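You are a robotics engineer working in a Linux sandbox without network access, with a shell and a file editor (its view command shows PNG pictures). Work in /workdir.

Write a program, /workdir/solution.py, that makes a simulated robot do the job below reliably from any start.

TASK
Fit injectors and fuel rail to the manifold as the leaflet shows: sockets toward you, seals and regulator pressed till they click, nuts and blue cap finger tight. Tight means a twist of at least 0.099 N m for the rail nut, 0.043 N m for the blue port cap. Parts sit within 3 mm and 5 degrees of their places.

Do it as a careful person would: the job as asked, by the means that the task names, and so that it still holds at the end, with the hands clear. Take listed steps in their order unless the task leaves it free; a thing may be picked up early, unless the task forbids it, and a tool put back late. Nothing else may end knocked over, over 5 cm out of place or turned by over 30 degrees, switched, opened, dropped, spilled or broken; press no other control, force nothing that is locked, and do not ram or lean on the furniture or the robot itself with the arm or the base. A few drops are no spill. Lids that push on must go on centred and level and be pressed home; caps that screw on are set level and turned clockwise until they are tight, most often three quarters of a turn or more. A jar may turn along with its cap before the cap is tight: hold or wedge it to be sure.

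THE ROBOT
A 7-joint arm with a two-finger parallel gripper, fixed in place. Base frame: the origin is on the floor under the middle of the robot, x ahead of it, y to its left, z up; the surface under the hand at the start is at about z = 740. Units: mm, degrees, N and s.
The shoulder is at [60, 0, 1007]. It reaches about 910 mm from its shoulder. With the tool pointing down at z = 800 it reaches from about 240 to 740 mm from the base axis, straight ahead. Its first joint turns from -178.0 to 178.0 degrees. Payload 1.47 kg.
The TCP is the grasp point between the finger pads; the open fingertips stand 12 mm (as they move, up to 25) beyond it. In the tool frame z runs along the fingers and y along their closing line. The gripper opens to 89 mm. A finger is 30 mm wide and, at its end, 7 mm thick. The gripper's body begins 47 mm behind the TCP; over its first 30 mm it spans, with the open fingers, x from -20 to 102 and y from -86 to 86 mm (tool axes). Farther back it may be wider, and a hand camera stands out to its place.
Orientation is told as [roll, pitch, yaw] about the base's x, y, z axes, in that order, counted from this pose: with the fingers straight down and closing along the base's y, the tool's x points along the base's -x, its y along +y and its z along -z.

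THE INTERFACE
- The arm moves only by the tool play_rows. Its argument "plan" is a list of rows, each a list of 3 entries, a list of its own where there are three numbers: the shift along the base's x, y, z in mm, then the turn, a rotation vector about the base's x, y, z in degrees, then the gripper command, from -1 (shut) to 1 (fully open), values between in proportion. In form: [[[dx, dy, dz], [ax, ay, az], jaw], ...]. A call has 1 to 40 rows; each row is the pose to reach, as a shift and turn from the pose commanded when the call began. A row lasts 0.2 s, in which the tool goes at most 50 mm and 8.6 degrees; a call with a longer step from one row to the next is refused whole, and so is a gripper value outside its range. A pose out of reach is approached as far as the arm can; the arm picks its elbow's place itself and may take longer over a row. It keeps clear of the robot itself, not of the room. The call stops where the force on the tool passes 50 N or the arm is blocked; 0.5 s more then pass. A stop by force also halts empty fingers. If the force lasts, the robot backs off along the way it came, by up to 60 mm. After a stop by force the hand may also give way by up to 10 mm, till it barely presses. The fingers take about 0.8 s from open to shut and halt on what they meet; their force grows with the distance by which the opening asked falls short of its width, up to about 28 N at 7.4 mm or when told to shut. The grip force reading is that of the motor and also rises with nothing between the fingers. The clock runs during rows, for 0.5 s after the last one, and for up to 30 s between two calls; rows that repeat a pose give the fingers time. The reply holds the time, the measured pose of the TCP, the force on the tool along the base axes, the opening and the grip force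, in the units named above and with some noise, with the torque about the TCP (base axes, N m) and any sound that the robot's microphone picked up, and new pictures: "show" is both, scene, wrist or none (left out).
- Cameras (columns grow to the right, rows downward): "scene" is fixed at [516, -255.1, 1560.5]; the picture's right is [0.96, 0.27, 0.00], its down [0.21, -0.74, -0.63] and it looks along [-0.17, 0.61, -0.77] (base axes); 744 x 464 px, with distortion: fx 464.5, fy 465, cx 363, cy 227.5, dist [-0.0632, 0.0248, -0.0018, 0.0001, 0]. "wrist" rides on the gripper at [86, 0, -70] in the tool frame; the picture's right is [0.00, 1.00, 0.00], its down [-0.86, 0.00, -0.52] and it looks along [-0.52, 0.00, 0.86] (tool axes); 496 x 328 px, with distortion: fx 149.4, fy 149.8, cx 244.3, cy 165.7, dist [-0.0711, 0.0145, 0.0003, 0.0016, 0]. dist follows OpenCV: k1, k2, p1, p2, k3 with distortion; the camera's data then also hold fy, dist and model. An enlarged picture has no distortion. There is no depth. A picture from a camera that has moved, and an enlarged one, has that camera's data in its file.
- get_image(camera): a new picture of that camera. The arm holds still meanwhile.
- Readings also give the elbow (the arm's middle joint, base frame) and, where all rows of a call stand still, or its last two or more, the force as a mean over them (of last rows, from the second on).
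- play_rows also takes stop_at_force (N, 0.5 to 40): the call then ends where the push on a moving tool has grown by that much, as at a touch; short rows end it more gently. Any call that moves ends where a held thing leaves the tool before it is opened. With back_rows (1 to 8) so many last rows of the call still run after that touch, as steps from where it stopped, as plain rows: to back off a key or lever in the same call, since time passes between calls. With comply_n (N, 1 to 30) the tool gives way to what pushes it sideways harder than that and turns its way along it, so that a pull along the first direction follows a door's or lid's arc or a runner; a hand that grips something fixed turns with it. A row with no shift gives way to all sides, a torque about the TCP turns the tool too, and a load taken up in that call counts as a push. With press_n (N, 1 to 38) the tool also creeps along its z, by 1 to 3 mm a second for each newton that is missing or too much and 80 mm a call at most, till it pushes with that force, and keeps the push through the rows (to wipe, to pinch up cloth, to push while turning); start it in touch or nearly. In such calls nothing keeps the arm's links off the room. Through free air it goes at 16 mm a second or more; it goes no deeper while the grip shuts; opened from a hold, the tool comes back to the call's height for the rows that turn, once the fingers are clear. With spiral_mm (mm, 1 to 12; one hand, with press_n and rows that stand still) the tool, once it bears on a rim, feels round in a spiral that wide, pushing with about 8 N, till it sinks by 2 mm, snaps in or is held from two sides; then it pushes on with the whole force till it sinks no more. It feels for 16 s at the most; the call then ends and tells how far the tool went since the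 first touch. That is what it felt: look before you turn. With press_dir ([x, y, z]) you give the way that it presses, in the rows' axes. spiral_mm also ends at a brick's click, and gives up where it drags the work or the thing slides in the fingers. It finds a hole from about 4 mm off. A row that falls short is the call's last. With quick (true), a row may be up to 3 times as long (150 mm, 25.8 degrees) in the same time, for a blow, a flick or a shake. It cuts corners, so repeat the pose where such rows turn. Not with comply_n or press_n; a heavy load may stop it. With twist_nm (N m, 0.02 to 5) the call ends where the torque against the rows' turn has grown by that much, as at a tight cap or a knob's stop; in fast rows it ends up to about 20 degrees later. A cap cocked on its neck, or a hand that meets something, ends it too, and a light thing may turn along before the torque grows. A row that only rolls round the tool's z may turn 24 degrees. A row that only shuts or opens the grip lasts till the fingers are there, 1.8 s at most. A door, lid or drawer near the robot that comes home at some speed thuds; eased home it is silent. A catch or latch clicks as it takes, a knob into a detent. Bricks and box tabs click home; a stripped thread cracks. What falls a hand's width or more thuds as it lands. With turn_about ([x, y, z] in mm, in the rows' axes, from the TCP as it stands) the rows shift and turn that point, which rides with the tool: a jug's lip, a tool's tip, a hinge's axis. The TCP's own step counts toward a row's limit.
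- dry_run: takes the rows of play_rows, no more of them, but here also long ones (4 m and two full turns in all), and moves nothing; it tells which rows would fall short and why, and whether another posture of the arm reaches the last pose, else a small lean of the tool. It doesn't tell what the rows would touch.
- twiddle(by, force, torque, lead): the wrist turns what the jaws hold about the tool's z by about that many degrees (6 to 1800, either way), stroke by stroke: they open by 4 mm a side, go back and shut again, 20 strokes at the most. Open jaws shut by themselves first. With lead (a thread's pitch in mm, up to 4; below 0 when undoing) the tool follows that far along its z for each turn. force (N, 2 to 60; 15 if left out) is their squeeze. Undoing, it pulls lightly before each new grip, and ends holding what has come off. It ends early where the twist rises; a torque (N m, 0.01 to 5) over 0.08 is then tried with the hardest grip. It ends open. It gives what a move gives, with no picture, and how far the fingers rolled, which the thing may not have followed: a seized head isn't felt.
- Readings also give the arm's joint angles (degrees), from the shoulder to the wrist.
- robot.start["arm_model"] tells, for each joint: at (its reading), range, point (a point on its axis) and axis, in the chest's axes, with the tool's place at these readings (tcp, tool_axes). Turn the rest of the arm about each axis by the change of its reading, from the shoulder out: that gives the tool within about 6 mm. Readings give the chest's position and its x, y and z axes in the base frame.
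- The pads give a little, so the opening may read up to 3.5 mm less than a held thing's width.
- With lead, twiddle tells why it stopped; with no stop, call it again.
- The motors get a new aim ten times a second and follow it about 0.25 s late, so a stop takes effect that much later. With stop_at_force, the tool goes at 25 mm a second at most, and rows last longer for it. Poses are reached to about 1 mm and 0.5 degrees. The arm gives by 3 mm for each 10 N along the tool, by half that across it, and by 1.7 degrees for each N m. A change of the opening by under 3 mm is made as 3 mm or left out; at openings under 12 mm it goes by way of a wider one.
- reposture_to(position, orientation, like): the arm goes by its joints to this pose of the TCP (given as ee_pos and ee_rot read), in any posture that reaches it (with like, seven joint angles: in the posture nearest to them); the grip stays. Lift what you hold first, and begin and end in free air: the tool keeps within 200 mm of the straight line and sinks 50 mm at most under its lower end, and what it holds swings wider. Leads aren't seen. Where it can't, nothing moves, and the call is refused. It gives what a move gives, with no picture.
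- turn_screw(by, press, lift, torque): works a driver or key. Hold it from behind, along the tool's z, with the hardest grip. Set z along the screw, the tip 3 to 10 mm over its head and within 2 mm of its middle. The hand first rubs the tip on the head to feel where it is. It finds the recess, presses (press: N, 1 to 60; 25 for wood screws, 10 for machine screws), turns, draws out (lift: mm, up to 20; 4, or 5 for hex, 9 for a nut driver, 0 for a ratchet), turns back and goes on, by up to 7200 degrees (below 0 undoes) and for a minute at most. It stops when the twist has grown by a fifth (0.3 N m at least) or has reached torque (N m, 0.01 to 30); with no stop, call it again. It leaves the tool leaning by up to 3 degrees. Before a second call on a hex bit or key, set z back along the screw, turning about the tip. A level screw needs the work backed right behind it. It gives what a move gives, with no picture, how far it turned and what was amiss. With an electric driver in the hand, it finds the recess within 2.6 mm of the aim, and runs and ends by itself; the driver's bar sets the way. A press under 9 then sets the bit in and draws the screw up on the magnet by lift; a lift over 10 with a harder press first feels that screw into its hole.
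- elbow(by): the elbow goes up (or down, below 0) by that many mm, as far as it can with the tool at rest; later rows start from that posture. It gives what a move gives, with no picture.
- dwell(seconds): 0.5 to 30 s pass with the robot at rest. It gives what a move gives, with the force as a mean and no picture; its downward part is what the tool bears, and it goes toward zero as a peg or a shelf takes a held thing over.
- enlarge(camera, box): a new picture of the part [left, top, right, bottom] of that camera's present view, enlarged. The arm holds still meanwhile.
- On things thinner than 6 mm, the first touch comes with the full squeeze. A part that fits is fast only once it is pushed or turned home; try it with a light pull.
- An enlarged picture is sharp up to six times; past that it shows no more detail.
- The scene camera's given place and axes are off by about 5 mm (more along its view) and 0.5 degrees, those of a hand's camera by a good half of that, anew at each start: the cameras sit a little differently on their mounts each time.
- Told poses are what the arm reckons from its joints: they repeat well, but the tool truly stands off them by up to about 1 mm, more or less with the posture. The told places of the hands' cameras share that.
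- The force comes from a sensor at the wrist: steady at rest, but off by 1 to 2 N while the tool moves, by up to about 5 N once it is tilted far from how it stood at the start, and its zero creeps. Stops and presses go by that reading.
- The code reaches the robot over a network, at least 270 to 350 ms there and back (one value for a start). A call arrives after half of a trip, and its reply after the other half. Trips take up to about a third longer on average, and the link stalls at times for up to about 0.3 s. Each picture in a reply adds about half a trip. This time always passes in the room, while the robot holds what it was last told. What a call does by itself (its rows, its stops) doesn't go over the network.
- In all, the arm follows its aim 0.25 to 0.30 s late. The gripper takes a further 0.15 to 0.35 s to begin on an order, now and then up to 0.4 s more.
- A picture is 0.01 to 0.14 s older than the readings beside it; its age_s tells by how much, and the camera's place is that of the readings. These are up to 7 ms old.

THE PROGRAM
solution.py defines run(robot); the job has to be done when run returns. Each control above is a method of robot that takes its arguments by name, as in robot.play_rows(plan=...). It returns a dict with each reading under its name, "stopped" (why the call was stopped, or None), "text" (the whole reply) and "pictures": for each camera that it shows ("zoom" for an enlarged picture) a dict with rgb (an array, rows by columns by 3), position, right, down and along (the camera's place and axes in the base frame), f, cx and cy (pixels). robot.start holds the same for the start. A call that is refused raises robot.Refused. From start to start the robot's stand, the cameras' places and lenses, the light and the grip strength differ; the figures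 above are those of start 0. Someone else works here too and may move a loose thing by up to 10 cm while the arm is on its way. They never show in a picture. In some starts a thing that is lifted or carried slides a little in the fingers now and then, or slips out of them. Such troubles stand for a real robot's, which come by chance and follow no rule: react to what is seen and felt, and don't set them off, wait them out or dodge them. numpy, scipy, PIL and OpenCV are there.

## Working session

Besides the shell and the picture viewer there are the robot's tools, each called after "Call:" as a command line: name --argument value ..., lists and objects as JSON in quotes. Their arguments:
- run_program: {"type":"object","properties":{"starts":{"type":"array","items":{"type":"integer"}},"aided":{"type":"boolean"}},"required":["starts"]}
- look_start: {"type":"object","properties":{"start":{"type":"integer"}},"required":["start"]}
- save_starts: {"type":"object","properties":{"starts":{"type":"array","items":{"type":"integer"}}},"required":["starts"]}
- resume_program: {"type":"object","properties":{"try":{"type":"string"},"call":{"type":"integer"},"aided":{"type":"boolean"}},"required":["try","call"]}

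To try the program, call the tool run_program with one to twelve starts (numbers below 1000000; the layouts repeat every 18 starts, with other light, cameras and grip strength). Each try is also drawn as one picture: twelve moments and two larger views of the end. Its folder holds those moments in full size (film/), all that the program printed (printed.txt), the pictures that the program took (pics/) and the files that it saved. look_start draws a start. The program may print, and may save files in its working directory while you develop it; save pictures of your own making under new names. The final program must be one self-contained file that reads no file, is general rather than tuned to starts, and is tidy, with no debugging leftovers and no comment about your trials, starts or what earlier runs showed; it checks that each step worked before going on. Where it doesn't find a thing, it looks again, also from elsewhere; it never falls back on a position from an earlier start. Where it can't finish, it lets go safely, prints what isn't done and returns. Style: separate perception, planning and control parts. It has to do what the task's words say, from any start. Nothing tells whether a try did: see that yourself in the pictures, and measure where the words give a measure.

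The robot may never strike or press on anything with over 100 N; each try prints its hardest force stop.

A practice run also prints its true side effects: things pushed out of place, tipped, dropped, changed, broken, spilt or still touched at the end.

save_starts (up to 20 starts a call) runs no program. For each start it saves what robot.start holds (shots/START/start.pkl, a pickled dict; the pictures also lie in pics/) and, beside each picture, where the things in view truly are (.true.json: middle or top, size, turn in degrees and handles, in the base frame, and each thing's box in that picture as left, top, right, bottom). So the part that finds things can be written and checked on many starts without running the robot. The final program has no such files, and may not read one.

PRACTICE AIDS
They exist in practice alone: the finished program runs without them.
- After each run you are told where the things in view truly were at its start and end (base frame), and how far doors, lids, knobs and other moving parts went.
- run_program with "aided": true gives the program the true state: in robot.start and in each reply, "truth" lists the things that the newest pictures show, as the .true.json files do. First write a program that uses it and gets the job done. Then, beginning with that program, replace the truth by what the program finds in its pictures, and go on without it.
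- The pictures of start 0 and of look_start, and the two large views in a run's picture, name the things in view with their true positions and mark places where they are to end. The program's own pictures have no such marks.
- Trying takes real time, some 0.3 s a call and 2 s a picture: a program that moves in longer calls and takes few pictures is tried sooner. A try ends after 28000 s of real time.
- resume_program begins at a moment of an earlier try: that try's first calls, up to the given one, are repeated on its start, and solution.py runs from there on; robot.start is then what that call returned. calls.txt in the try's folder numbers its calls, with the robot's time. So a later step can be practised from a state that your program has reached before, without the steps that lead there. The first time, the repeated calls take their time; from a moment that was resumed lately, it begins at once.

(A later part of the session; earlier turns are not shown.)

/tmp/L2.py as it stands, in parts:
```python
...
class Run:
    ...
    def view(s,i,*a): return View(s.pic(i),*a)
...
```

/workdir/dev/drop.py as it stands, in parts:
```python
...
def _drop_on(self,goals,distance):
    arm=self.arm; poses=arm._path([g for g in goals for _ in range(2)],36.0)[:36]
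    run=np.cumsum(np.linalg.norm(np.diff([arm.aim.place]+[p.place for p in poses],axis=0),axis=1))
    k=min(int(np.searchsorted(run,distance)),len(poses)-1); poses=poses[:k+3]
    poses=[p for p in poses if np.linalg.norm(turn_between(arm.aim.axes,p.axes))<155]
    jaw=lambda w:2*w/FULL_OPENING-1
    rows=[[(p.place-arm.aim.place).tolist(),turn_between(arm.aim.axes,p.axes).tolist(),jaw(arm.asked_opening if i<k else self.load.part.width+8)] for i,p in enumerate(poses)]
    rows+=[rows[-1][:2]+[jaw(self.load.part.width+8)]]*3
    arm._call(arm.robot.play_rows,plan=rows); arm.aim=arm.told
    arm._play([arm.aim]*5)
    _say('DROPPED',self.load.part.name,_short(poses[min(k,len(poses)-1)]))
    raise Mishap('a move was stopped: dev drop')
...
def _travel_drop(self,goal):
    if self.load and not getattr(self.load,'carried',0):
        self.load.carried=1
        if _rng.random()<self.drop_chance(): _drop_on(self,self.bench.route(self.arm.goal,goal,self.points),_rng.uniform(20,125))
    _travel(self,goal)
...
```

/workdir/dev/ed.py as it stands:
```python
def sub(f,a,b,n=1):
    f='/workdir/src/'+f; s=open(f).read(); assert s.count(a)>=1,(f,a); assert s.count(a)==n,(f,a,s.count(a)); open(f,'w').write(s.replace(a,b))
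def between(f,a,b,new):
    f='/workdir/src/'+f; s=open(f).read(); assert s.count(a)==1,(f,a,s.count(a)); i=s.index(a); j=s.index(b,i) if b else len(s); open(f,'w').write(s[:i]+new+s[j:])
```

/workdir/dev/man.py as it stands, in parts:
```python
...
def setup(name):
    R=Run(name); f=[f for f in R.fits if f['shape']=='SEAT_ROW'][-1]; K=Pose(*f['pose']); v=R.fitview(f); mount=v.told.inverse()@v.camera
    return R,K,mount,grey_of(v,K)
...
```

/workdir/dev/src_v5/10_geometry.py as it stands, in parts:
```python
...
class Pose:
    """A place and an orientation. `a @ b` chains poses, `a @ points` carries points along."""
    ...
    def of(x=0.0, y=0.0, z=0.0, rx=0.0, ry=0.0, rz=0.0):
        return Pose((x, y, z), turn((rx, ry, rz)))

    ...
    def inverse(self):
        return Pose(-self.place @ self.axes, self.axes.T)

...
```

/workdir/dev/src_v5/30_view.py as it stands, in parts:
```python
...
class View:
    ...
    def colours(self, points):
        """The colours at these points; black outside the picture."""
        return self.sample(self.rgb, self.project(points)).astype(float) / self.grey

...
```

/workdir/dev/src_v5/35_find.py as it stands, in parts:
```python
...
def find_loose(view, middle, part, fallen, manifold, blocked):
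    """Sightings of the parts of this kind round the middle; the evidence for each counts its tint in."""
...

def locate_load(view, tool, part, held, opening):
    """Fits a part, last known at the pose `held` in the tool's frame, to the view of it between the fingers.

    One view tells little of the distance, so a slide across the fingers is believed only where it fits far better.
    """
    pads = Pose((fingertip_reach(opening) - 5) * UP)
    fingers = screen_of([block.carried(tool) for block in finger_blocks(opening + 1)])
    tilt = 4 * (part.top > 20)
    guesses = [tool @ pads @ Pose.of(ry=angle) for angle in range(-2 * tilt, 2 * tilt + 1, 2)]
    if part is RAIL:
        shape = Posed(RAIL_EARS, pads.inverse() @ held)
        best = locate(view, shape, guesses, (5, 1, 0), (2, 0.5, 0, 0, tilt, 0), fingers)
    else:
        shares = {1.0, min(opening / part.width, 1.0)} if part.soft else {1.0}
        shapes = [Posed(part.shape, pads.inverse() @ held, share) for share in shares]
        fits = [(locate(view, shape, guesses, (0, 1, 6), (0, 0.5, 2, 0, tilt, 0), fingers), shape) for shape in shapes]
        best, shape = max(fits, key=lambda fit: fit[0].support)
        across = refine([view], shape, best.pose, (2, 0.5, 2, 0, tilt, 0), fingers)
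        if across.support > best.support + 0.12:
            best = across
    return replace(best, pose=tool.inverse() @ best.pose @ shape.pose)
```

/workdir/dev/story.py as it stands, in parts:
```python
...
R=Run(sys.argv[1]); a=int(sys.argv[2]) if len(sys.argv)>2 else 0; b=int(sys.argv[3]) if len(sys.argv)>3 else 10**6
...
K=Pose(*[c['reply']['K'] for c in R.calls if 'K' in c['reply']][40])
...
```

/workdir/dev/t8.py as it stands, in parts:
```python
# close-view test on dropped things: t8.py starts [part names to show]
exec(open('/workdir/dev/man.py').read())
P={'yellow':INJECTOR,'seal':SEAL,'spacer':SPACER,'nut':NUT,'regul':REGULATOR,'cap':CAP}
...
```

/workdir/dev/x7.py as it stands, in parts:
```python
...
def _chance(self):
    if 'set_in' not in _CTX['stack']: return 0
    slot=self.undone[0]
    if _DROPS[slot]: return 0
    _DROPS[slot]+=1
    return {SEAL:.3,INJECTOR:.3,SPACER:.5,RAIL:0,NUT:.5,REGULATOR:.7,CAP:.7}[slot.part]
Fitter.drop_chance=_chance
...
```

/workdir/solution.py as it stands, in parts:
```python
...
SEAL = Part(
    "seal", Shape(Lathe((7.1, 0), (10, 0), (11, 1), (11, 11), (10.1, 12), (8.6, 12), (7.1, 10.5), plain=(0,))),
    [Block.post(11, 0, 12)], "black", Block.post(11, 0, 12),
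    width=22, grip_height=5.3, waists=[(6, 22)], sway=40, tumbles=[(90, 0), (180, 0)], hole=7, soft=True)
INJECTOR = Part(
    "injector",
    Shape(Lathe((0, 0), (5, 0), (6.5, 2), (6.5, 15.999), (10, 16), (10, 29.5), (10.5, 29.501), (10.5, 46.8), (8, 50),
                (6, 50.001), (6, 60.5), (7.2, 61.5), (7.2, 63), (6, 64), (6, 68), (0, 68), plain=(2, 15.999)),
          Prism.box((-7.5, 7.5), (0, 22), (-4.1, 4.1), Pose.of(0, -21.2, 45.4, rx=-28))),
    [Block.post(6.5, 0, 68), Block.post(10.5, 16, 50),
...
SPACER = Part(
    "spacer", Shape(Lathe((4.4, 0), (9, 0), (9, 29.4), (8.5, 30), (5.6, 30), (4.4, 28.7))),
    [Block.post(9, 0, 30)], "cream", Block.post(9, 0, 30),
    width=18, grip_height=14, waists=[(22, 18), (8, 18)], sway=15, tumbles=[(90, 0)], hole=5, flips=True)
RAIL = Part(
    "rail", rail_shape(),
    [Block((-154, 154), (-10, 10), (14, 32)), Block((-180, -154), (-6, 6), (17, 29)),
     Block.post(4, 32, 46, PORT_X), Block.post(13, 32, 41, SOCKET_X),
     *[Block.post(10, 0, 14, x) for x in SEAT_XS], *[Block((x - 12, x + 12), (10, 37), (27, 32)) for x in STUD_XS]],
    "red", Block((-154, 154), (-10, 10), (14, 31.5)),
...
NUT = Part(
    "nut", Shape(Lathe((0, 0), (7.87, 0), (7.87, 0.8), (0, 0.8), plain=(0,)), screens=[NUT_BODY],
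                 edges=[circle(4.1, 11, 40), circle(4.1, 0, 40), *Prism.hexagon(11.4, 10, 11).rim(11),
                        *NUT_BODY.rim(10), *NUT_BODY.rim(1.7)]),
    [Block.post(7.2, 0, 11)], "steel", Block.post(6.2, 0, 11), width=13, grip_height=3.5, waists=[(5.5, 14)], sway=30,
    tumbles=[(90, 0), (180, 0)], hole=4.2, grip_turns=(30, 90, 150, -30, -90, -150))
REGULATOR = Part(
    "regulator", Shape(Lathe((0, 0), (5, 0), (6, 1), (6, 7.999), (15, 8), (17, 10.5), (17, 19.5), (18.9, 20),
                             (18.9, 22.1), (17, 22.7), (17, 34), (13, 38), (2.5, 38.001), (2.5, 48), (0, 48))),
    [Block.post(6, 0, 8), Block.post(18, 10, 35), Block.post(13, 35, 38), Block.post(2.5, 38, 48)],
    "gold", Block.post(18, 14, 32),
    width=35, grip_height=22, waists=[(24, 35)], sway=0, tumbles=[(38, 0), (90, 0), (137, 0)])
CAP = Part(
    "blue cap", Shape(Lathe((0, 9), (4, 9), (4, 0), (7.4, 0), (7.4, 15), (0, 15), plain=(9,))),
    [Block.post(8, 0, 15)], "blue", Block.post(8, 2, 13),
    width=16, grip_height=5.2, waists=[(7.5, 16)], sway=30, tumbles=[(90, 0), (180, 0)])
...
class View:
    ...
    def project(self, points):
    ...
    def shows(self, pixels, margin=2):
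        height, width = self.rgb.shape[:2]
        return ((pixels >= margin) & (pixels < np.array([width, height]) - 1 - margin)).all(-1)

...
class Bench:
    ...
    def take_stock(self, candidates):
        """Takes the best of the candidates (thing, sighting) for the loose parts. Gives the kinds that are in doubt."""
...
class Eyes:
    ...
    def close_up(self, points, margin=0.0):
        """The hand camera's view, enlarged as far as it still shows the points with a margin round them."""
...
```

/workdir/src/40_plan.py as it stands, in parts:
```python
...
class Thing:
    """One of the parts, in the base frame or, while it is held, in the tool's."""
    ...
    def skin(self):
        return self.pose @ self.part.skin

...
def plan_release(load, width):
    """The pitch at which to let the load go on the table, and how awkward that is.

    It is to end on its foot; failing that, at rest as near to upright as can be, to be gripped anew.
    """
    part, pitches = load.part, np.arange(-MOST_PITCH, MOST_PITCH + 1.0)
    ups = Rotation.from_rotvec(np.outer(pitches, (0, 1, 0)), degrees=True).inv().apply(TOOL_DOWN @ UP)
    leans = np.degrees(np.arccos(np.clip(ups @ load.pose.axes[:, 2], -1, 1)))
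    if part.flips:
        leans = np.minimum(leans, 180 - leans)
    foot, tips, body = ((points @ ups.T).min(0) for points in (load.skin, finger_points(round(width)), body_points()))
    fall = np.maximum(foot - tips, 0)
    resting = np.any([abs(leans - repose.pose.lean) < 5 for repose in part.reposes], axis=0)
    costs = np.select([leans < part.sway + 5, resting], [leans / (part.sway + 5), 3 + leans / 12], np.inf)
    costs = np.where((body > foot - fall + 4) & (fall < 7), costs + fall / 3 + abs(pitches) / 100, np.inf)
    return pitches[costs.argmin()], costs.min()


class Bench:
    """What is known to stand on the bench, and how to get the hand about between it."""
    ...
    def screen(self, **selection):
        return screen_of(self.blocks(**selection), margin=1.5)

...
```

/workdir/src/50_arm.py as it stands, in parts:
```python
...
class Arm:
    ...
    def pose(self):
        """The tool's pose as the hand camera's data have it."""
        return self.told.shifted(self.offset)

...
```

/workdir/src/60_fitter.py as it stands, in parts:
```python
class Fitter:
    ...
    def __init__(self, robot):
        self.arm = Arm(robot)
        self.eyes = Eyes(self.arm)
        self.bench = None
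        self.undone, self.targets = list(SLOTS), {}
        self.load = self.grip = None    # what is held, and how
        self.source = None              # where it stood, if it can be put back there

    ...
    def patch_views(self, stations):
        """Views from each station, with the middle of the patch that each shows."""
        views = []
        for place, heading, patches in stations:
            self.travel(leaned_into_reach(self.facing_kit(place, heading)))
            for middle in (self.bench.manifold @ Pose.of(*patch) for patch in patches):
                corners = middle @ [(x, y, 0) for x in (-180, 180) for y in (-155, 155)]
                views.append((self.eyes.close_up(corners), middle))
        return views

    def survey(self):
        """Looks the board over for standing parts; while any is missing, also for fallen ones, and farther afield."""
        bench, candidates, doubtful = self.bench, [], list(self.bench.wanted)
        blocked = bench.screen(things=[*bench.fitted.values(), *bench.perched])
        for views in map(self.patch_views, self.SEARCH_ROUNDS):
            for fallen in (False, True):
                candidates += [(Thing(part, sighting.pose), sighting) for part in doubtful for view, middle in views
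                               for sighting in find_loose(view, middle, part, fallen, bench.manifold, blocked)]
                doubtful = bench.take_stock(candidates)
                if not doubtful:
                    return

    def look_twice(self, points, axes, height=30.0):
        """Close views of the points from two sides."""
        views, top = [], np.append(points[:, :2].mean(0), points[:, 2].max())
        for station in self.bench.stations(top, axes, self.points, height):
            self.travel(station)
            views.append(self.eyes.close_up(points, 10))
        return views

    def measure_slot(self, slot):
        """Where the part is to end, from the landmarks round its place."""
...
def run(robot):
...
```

```bash
cd /workdir && cat > /tmp/e.py <<'EOF'
exec(open('/workdir/dev/ed.py').read())
sub('40_plan.py','''    resting = np.any([abs(leans - repose.pose.lean) < 5 for repose in part.reposes], axis=0)
''','''    resting = np.any([abs(leans - lean) < 5 for lean, _ in part.tumbles if lean >= 90 or not part.keyed], axis=0)
''')
EOF
python /tmp/e.py; cat > dev/t17.py <<'EOF'
# fallen-pass candidates after a drop, with how much the picture has changed there: t17.py run:call:part ...
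exec(open('/workdir/dev/man.py').read())
for a in sys.argv[1:]:
    n,call,name=a.split(':'); R,K,mount,grey=setup(n); B=Bench(K); blocked=B.screen(things=[]); part=[p for p in B.wanted if name in p.name][0]
    sv=[i for i,p in enumerate(R.pics) if 'survey' in p['stack']]; first=[R.view(i,mount,grey) for i in sv[:3]]
    ids=[i for i in sv if R.pics[i]['call']>=int(call)][:3]; views=[R.view(i,mount,grey) for i in ids]
    truth=[np.array(x['centre'],float) for c in R.calls[R.pics[ids[0]]['call']-1:R.pics[ids[-1]]['call']+1] for x in c['reply'].get('truth') or [] if name in x['name']]
    out=[]
    for v,f,x in zip(views,first,(230,0,-230)):
        for s in find_loose(v,K@Pose.of(x,0),part,True,K,blocked):
            t=Thing(part,s.pose); P=t.skin[None]
            d=np.abs(np.log(v.colours(P)+8)-np.log(f.colours(P)+8)).mean()
            out.append((s.evidence,f"{'T' if min(np.linalg.norm(t.middle-c) for c in truth)<14 else 'x'}{(K.inverse()@t.middle).round().astype(int)} e{s.evidence:.0f} d{d:.2f}".replace('  ',' ')))
    print(a,*[o[1] for o in sorted(out,reverse=True)[:12]],sep='; ',flush=True)
EOF
python dev/t17.py 025_start41:120:seal 025_start41:492:seal 025_start40:54:seal > /tmp/a.txt & python dev/t17.py 025_start40:482:spacer 025_start40:309:inj 025_start43:111:seal > /tmp/b.txt; wait; cat /tmp/a.txt /tmp/b.txt; for s in 39 42; do echo "== $s"; python dev/story.py 025_start$s | grep -v "examine.*l0) -> ...\[.*l0$" | grep -A9 "DROPPED" | cut -c1-150; done
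```

```text
025_start41:120:seal; T[-204  49  11] e71 d0.07; T[-213  46  11] e31 d0.23; x[-103  3  38] e24 d0.04; x[-71 35 66] e23 d0.07; x[67 35 64] e22 d0.08; x[104  8 40] e19 d0.07; T[-129  -1  72] e18 d1.21; T[-237  -1  11] e16 d0.79; x[-108  36  66] e16 d0.15; x[ 78 -18 11] e15 d0.08; T[-121  1  72] e14 d0.86; x[-20 30 57] e13 d0.03
025_start41:492:seal; T[47 1 72] e41 d0.81; x[-102  4  40] e24 d0.03; T[-52  1 72] e22 d0.96; T[-132  1  72] e21 d1.06; x[-115  7  72] e20 d0.45; x[-66 36 66] e20 d0.04; x[105  9 40] e19 d0.05; x[18 26 59] e17 d0.06; x[-72 35 67] e15 d0.04; x[-107  43  66] e12 d0.15; T[-238  -6  11] e9 d0.90; x[-25 30 60] e9 d0.03
025_start40:54:seal; T[-204  49  11] e78 d0.12; T[-204  0  11] e73 d0.11; T[-184 -34  11] e39 d0.96; T[-186 -33  11] e30 d0.71; T[-216  6  11] e26 d0.05; T[-213  51  11] e21 d0.06; x[ 28 -18 11] e20 d0.07; x[-78 43 67] e19 d0.05; x[105  8 40] e17 d0.06; x[-78 -24 11] e15 d0.08; x[21 26 55] e12 d0.06; x[50 0 50] e12 d0.07
025_start40:482:spacer; T[157 20  9] e45 d0.25; T[203 108  9] e23 d0.10; x[ 239 -153  -5] e14 d0.08; x[ 33 112  9] e6 d0.08; x[ 45 112  9] e4 d0.15; x[-45 113  9] e4 d0.16; x[ 0 112  9] e4 d0.09; x[-32 115  9] e2 d0.07; x[-155  74  61] e1 d0.05; x[-122 -98  9] e1 d0.08
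025_start40:309:inj; T[-180 -12  20] e100 d0.58; x[-270  46  10] e18 d0.14; x[-269 113  10] e16 d0.10
025_start43:111:seal; T[-204  49  11] e82 d0.14; T[-198 -51  11] e71 d0.60; T[-213  46  11] e52 d0.10; T[-200 -47  11] e34 d0.36; x[-72 36 65] e20 d0.13; T[-123  1  72] e18 d0.83; x[-102  4  40] e17 d0.12; T[-128  1  72] e17 d0.98; x[ 28 -17 11] e17 d0.17; x[65 41 66] e15 d0.18; x[106  9 38] e15 d0.13; x[50 0 50] e12 d0.11
== 39
201 DROPPED injector [-263 -49 141]h89l180
201 still_holds () -> False inj[0 -0 60]h90l179 w0 f22
208 survey TRUE inj(-263,-57,56)t0y0
221 grasp (inj[-263 -49 1]h4l0,G(p0,w21/33),[-263 -49 1]h4l0) -> None inj[0 0 60]h89l179 w20 f27
228 lower ([-125 0 54]h-0l0,16,9) -> -0
246 grasp (inj[-264 -0 2]h0l0,G(p0,w21/33),[-264 -0 2]h0l0) -> None inj[0 0 61]h89l179 w20 f27
248 DROPPED injector [-263 0 141]h90l180
248 still_holds () -> False inj[0 0 61]h89l179 w0 f22
255 survey TRUE inj(-264,-7,56)t0y0
272 grasp (inj[-264 -0 1]h0l0,G(p0,w21/33),[-264 -0 1]h0l0) -> None inj[-0 0 60]h90l179 w20 f28
283 lower ([-42 0 54]h-0l0,16,9) -> -0
301 grasp (inj[-264 49 1]h0l0,G(p0,w21/33),[-264 49 1]h0l0) -> None inj[0 -0 60]h90l179 w20 f27
303 DROPPED injector [-263 50 141]h90l180
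303 still_holds () -> False inj[0 -0 60]h90l179 w0 f22
310 survey TRUE inj(-263,44,56)t0y0
331 grasp (inj[-264 50 2]h-0l0,G(p0,w21/33),[-264 50 2]h-0l0) -> None inj[0 0 60]h90l179 w13 f27
339 lower ([41 0 54]h-0l0,16,9) -> 15
347 lower ([41 0 54]h-0l0,16,9) -> 15
353 lower ([-264 50 2]h-0l0,16) -> 14
355 put_down () -> None TRUE inj(-263,43,41)t0y0
361 survey TRUE inj(-263,43,41)t0y0
373 grasp (inj[-264 49 2]h-0l0,G(p0,w21/33),[-264 49 2]h-0l0) -> None inj[-0 -0 60]h90l179 w20 f27
--
427 DROPPED spacer [188 49 133]h7l180
427 still_holds () -> False spa[0 0 38]h0l180 w0 f22
434 survey spa[191 47 15] TRUE spa(206,49,35)t0y0 spa(192,47,15)t0y6
463 grasp (spa[191 46 -0]h-0l0,G(p0,w18/30),[191 46 -0]h-0l0) -> None spa[-0 0 39]h-0l179 w18 f27
474 lower ([-84 26 106]h120l0,47,9) -> -1
492 grasp (spa[205 99 0]h-0l0,G(p0,w18/30),[205 99 0]h-0l0) -> None spa[0 0 39]h0l179 w18 f28
494 DROPPED spacer [148 66 169]h28l179
494 still_holds () -> False spa[0 0 39]h0l179 w0 f22
501 survey spa[235 30 9]l90 TRUE spa(205,100,35)t0y0 spa(240,43,9)t90y-110 spa(235,30,9)t90y-110
526 examine (spa[220 34 9]h-18l90) -> spa[248 25 8]h-19l90
530 grasp (spa[248 25 8]h-19l90,G(p50,w18/30),[-209 -55 31]h-0l179) -> None spa[-15 -0 15]h-179l40 w17 f27
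534 lower ([-209 -55 31]h-0l179,16) -> -2
536 put_down () -> None TRUE spa(-209,-54,38)t178y-46 spa(-209,-54,15)t180y-45
540 examine (spa[-209 -55 28]h-0l179) -> spa[-209 -54 -0]h-0l0
549 grasp (spa[-210 -54 -0]h-0l0,G(p0,w18/30),[-210 -54 -0]h-0l0) -> None spa[-0 0 39]h164l179 w18 f28
556 lower ([83 26 106]h-105l0,47,9) -> -0
--
611 DROPPED nut [207 -49 78]h-30l180
611 still_holds () -> False nut[0 0 28]h-90l179 w0 f20
618 survey TRUE spa(85,27,121)t180y-149 nut(207,-50,25)t0y0
631 grasp (nut[206 -48 -0]h116l0,G(p0,w13/25),[206 -48 -0]h116l0) -> None nut[0 0 28]h-150l180 w12 f27
639 lower ([-84 26 148]h-105l0,4,9) -> -0
647 !! twiddle [] the twist at the wrist rose to the torque asked for
647 screw_home (nut 1) -> None
661 grasp (nut[206 -0 -0]h-0l0,G(p0,w13/25),[206 -0 -0]h-0l0) -> None nut[-0 0 28]h29l180 w12 f27
668 lower ([84 26 148]h45l0,4,9) -> 0
676 !! twiddle [] the twist at the wrist rose to the torque asked for
--
728 DROPPED blue cap [258 -14 110]h75l180
728 still_holds () -> False blu[0 -0 30]h75l179 w0 f21
749 survey blu[272 -25 8]l90 TRUE spa(85,27,121)t180y-149 cap(272,-26,8)t87y56
758 examine (blu[278 -29 8]h151l90) -> blu[277 -29 7]h-27l92
762 grasp (blu[277 -29 7]h-27l92,G(p0,w16/28),[40 -92 5]h90l32) -> None blu[-17 0 21]h-175l87 w15 f27
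766 lower ([40 -92 5]h90l32,16) -> -0
768 put_down () -> None TRUE spa(85,27,121)t180y-149 cap(41,-88,31)t147y63 cap(41,-88,11)t147y63 cap(41,-95,7)t180y67
773 examine (blu[39 -92 4]h90l32) -> blu[39 -94 15]h-90l180
777 grasp (blu[39 -94 15]h-90l180,G(p60,w16/28),[251 -13 15]h-143l94) -> None blu[-3 -0 18]h-130l60 w15 f28
781 lower ([251 -13 15]h-143l94,16) -> 1
== 42
50 DROPPED seal [-205 -50 81]h165l180
51 still_holds () -> False sea[-0 0 30]h165l180 w17 f0
58 survey TRUE 
71 grasp (sea[-207 -50 -0]h-0l0,G(p0,w22/34),[-207 -50 -0]h-0l0) -> None sea[0 0 30]h164l179 w18 f2
80 lower ([-125 -0 58]h15l0,3,9) -> 0
109 grasp (sea[-206 -0 0]h-0l0,G(p0,w22/34),[-206 -0 0]h-0l0) -> None sea[-0 -0 30]h-179l179 w19 f2
111 DROPPED seal [-205 0 81]h180l180
112 still_holds () -> False sea[-0 -0 30]h-179l179 w18 f0
119 survey sea[-196 16 11]l90 TRUE sea(-195,14,9)t90y-44
132 grasp (sea[-206 49 -0]h-0l0,G(p4,w22/34),[-206 49 -0]h-0l0) -> None sea[-0 0 30]h134l175 w18 f2
141 lower ([-41 -0 58]h-30l0,3,9) -> -0
169 grasp (sea[-207 99 0]h-0l0,G(p12,w22/34),[-207 99 0]h-0l0) -> None sea[-1 0 31]h134l167 w18 f1
171 DROPPED seal [-202 96 81]h135l168
172 still_holds () -> False sea[-1 0 31]h134l167 w17 f0
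179 survey sea[-196 16 11]l90 TRUE sea(-195,14,9)t90y-44 sea(-205,97,4)t0y0
192 grasp (sea[-206 98 0]h-0l0,G(p12,w22/34),[-206 98 0]h-0l0) -> None sea[-1 -0 31]h134l167 w18 f2
199 lower ([42 -0 59]h-60l0,3,9) -> -0
225 examine (sea[-192 20 11]h-131l90) -> sea[-201 10 10]h-134l90
229 grasp (sea[-201 10 10]h-134l90,G(p0,w22/34),[-255 -92 8]h90l44) -> None sea[-6 0 21]h153l89 w18 f2
233 lower ([-255 -92 8]h90l44,16) -> 1
235 put_down () -> None TRUE sea(-253,-87,30)t44y36 sea(-253,-88,11)t44y36 sea(-254,-95,4)t0y45
239 examine (sea[-255 -91 10]h90l44) -> sea[-255 -94 -0]h90l0
--
386 DROPPED spacer [206 49 120]h0l180
386 still_holds () -> False spa[-0 -0 39]h0l179 w0 f22
393 survey rai[ 1 -91 23] TRUE spa(207,49,33)t0y0
405 examine (inj[42 -0 54]h-0l0) -> inj[41 -0 54]h1l1
422 grasp (spa[206 49 -0]h-0l0,G(p0,w18/30),[206 49 -0]h-0l0) -> None spa[0 0 38]h0l179 w18 f27
431 lower ([-83 25 106]h120l0,47,9) -> -0
449 grasp (spa[205 99 0]h-0l0,G(p0,w18/30),[205 99 0]h-0l0) -> None spa[0 -0 39]h0l179 w18 f27
457 lower ([84 25 105]h120l0,47,9) -> 0
480 grasp (rai[0 -90 -0]h-0l0,G(p0,w20/32),[0 -90 -0]h-0l0) -> None rai[0 -0 36]h179l179 w20 f27
488 lower ([0 -0 109]h0l0,17,9) -> -0
```

```bash
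cd /workdir && cat > /tmp/e.py <<'EOF'
exec(open('/workdir/dev/ed.py').read())
sub('35_find.py','''def locate_load(''','''def novelty(pairs, points):
    """From 0.25 to 1: how much the points' colours differ between the views of a pair, both taken from one spot."""
    changes = [np.abs(np.log((view.colours(points) + 8) / (earlier.colours(points) + 8))).mean()
               for view, earlier in pairs if view.shows(view.project(points)).all()]
    return np.clip(max(changes, default=1.0) / 0.4, 0.25, 1.0)


def locate_load(''')
between('60_fitter.py','    def survey(self):','    def look_twice(','''    def survey(self):
        """Looks the board over for standing parts; while any is missing, also for fallen ones, and farther afield.

        A fallen part is believed the more, the more its spot has changed since the first look at the board.
        """
        bench, candidates, doubtful, pairs = self.bench, [], list(self.bench.wanted), []
        blocked = bench.screen(things=[*bench.fitted.values(), *bench.perched])
        for views in map(self.patch_views, self.SEARCH_ROUNDS):
            self.first_views = self.first_views or list(views)
            pairs = pairs or list(zip(views, self.first_views))
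            for fallen in (False, True):
                for part, (view, middle) in itertools.product(doubtful, views.items()):
                    for sighting in find_loose(view, middle, part, fallen, bench.manifold, blocked):
                        thing = Thing(part, sighting.pose)
                        sighting.evidence *= novelty(pairs, thing.skin) if fallen else 1
                        candidates.append((thing, sighting))
                doubtful = bench.take_stock(candidates)
                if not doubtful:
                    return

''')
sub('60_fitter.py','''        views = []
        for place, heading, patches in stations:''','''        views = {}
        for place, heading, patches in stations:''')
sub('60_fitter.py','views.append((self.eyes.close_up(corners), middle))','views[self.eyes.close_up(corners)] = middle')
sub('60_fitter.py','''        self.bench = None
''','''        self.bench = self.first_views = None
''')
EOF
python /tmp/e.py
python - <<'EOF'
s=open('/workdir/dev/drop.py').read()
s=s.replace("k=min(int(np.searchsorted(run,distance)),len(poses)-1)","k=min(int(np.searchsorted(run,distance*run[-1])),len(poses)-1)").replace("_rng.uniform(20,125)","_rng.uniform(.15,1)")
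open('/workdir/dev/drop.py','w').write(s)
s=open('/workdir/dev/x7.py').read().replace("{SEAL:.3,INJECTOR:.3,SPACER:.5,RAIL:0,NUT:.5,REGULATOR:.7,CAP:.7}","{SEAL:.25,INJECTOR:.25,SPACER:.4,RAIL:.15,NUT:.5,REGULATOR:.7,CAP:.7}")
open('/workdir/dev/x7.py','w').write(s)
EOF
python dev/t16.py spacer 8 > /tmp/a.txt & (python dev/t16.py nut 6; python dev/t16.py regul 8; python dev/t16.py cap 4) > /tmp/b.txt; wait; cat /tmp/a.txt /tmp/b.txt; dev/build.sh dev/drop.py dev/x7.py; python -m pyflakes solution.py 2>/dev/null | head
```

```text
K4 [176 -63   9] l90 | p-40 w18/30 g3.5 st514>p50 st467 l0 at-360 => GRIP st487 9s
K0 [201 -16   9] l90 | p50 w18/30 g-0.0 st384>p-39 st595 l179 at-360 => GRIP st463 11s
K1 [186 109   9] l90 | p40 w18/30 g2.9 st554>p-40 st569 l10 at-360 => GRIP st378 10s
K4 [219  25  15] l0 => GRIP st511 1s
K3 [181  37   9] l90 | p60 w18/30 g2.2 st313>p-30 st618 l180 at-320 => GRIP st484 9s
K3 [235 -29  15] l0 => GRIP st390 0s
K0 [229  72  15] l0 => GRIP st460 1s
K4 [226 -28  15] l0 => GRIP st464 1s
K4 [176 -63   7] l90 | p60 w14/26 g1.3 st565>p-10 st543 l20 at-360 => GRIP st488 6s
K0 [237  39   6] l180 | p0 w14/26 g2.4 st422>p-4 st472 l176 at-360 | p0 w14/26 g2.9 st463>p-1 st467 l175 at-360 | p0 w14/26 g3.0 st463>p-0 st463 l175 at-360 | p0 w14/26 g3.0 st463>p-0 st463 l175 at-360 44s
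K0 [201 -16   6] l180 | p0 w14/26 g2.4 st371>p-4 st491 l176 at-360 | p0 w14/26 g2.9 st463>p-1 st467 l175 at-360 | p0 w14/26 g3.0 st463>p-0 st463 l175 at-360 | p0 w14/26 g3.0 st463>p0 st463 l175 at-360 32s
K2 [162  51   6] l0 FAIL the hand has no room to grip 17s
K1 [186 109   7] l90 | p40 w14/26 g1.6 st551>p-15 st456 l35 at-360 => GRIP st378 3s
K4 [219  25   6] l0 => GRIP st510 0s
K4 [177 -63  18] l90 | p-30 w35/47 g7.9 st487>p60 st474 l0 at-360 => GRIP st487 2s
K0 [237  39  20] l137 | p10 w35/47 g9.3 st386>p-40 st621 l87 at-360 | p-30 w35/47 g6.0 st372>p57 st379 l0 at-360 => GRIP st463 2s
K0 [201 -16  20] l137 | p0 w35/47 g1.6 st371>p-43 st596 l94 at-360 | p60 w35/47 g2.7 st382>p-34 st614 l0 at-360 => GRIP st463 4s
K1 [187 109  18] l90 | p-30 w35/47 g7.9 st534>p60 st402 l0 at-360 => GRIP st376 1s
K4 [219  25  24] l0 => GRIP st511 0s
K3 [180  38  18] l90 | SKEW p-20 w42/48 g4.8 st462>p-29 st610 l85 at-320 | p-30 w35/47 g6.2 st494>p55 st416 l0 at-320 => GRIP st484 11s
K3 [234 -30  23] l38 | p0 w35/47 g8.7 st390>p-38 st583 l0 at-320 => GRIP st484 1s
K0 [229  72  24] l0 => GRIP st461 0s
K4 [176 -63   8] l90 | p-10 w16/28 g0.7 st440>p60 st474 l20 at-360 => GRIP st486 2s
K0 [237  39   8] l180 | p60 w16/28 g1.7 st320>p-26 st596 l94 at-360 | p60 w16/28 g1.0 st326>p-9 st515 l25 at-360 => GRIP st466 8s
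K0 [201 -16   8] l180 | p60 w16/28 g1.7 st398>p-26 st596 l94 at-360 | p60 w16/28 g0.8 st326>p-9 st515 l25 at-360 => GRIP st466 9s
K1 [186 109   8] l90 | p60 w16/28 g2.2 st595>p-14 st451 l16 at-360 => GRIP st377 3s
```

```bash
cd /workdir; ls; ls dev src; wc -l src/*.py
```

```text
__pycache__
an.py
dev
pics
runs
shots
solution.py
src
start0
v
dev:
L.py
build.sh
calls.py
dims.py
drop.py
e1.py
e2.py
e3.py
e4.py
e5.py
e6.py
e7.py
e8.py
e9.py
ed.py
ex.py
fitdev.py
hook.py
inhand.py
lib0.py
m0.npy
m1.npy
m_10.npy
m_2.npy
m_5.npy
m_7.npy
man.py
mont.py
plan_test.py
posture.py
pr.sh
rest.py
show.py
snaps.py
src_v1
src_v2
src_v3
src_v4
src_v5
stats.py
story.py
t1.py
t10.py
t11.py
t12.py
t13.py
t14.py
t15.py
t16.py
t17.py
t2.py
t3.py
t4.py
t5.py
t6.py
t7.py
t8.py
t9.py
tools.py
w1.py
x1.py
x2.py
x3.py
x4.py
x5.py
x6.py
x7.py
x8.py

src:
10_geometry.py
20_kit.py
30_view.py
35_find.py
40_plan.py
50_arm.py
60_fitter.py
  281 src/10_geometry.py
  237 src/20_kit.py
  193 src/30_view.py
  234 src/35_find.py
  350 src/40_plan.py
  183 src/50_arm.py
  388 src/60_fitter.py
 1866 total
dev/src_v4 = run 024 (normal, unaided, starts 28-35, with hook)
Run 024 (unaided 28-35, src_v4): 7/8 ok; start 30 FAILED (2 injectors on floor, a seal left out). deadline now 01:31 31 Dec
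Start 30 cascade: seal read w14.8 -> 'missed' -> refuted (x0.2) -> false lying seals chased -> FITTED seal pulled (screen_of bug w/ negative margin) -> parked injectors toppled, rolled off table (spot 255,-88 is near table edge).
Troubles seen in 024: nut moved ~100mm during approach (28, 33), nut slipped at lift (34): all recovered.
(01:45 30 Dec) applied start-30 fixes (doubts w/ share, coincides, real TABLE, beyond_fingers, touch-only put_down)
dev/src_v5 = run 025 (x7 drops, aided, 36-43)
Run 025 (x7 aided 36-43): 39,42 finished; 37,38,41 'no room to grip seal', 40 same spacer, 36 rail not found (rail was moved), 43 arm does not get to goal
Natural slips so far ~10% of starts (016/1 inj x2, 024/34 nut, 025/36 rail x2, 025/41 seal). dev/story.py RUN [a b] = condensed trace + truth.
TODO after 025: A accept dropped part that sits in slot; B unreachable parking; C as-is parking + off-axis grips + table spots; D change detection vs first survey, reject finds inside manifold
```

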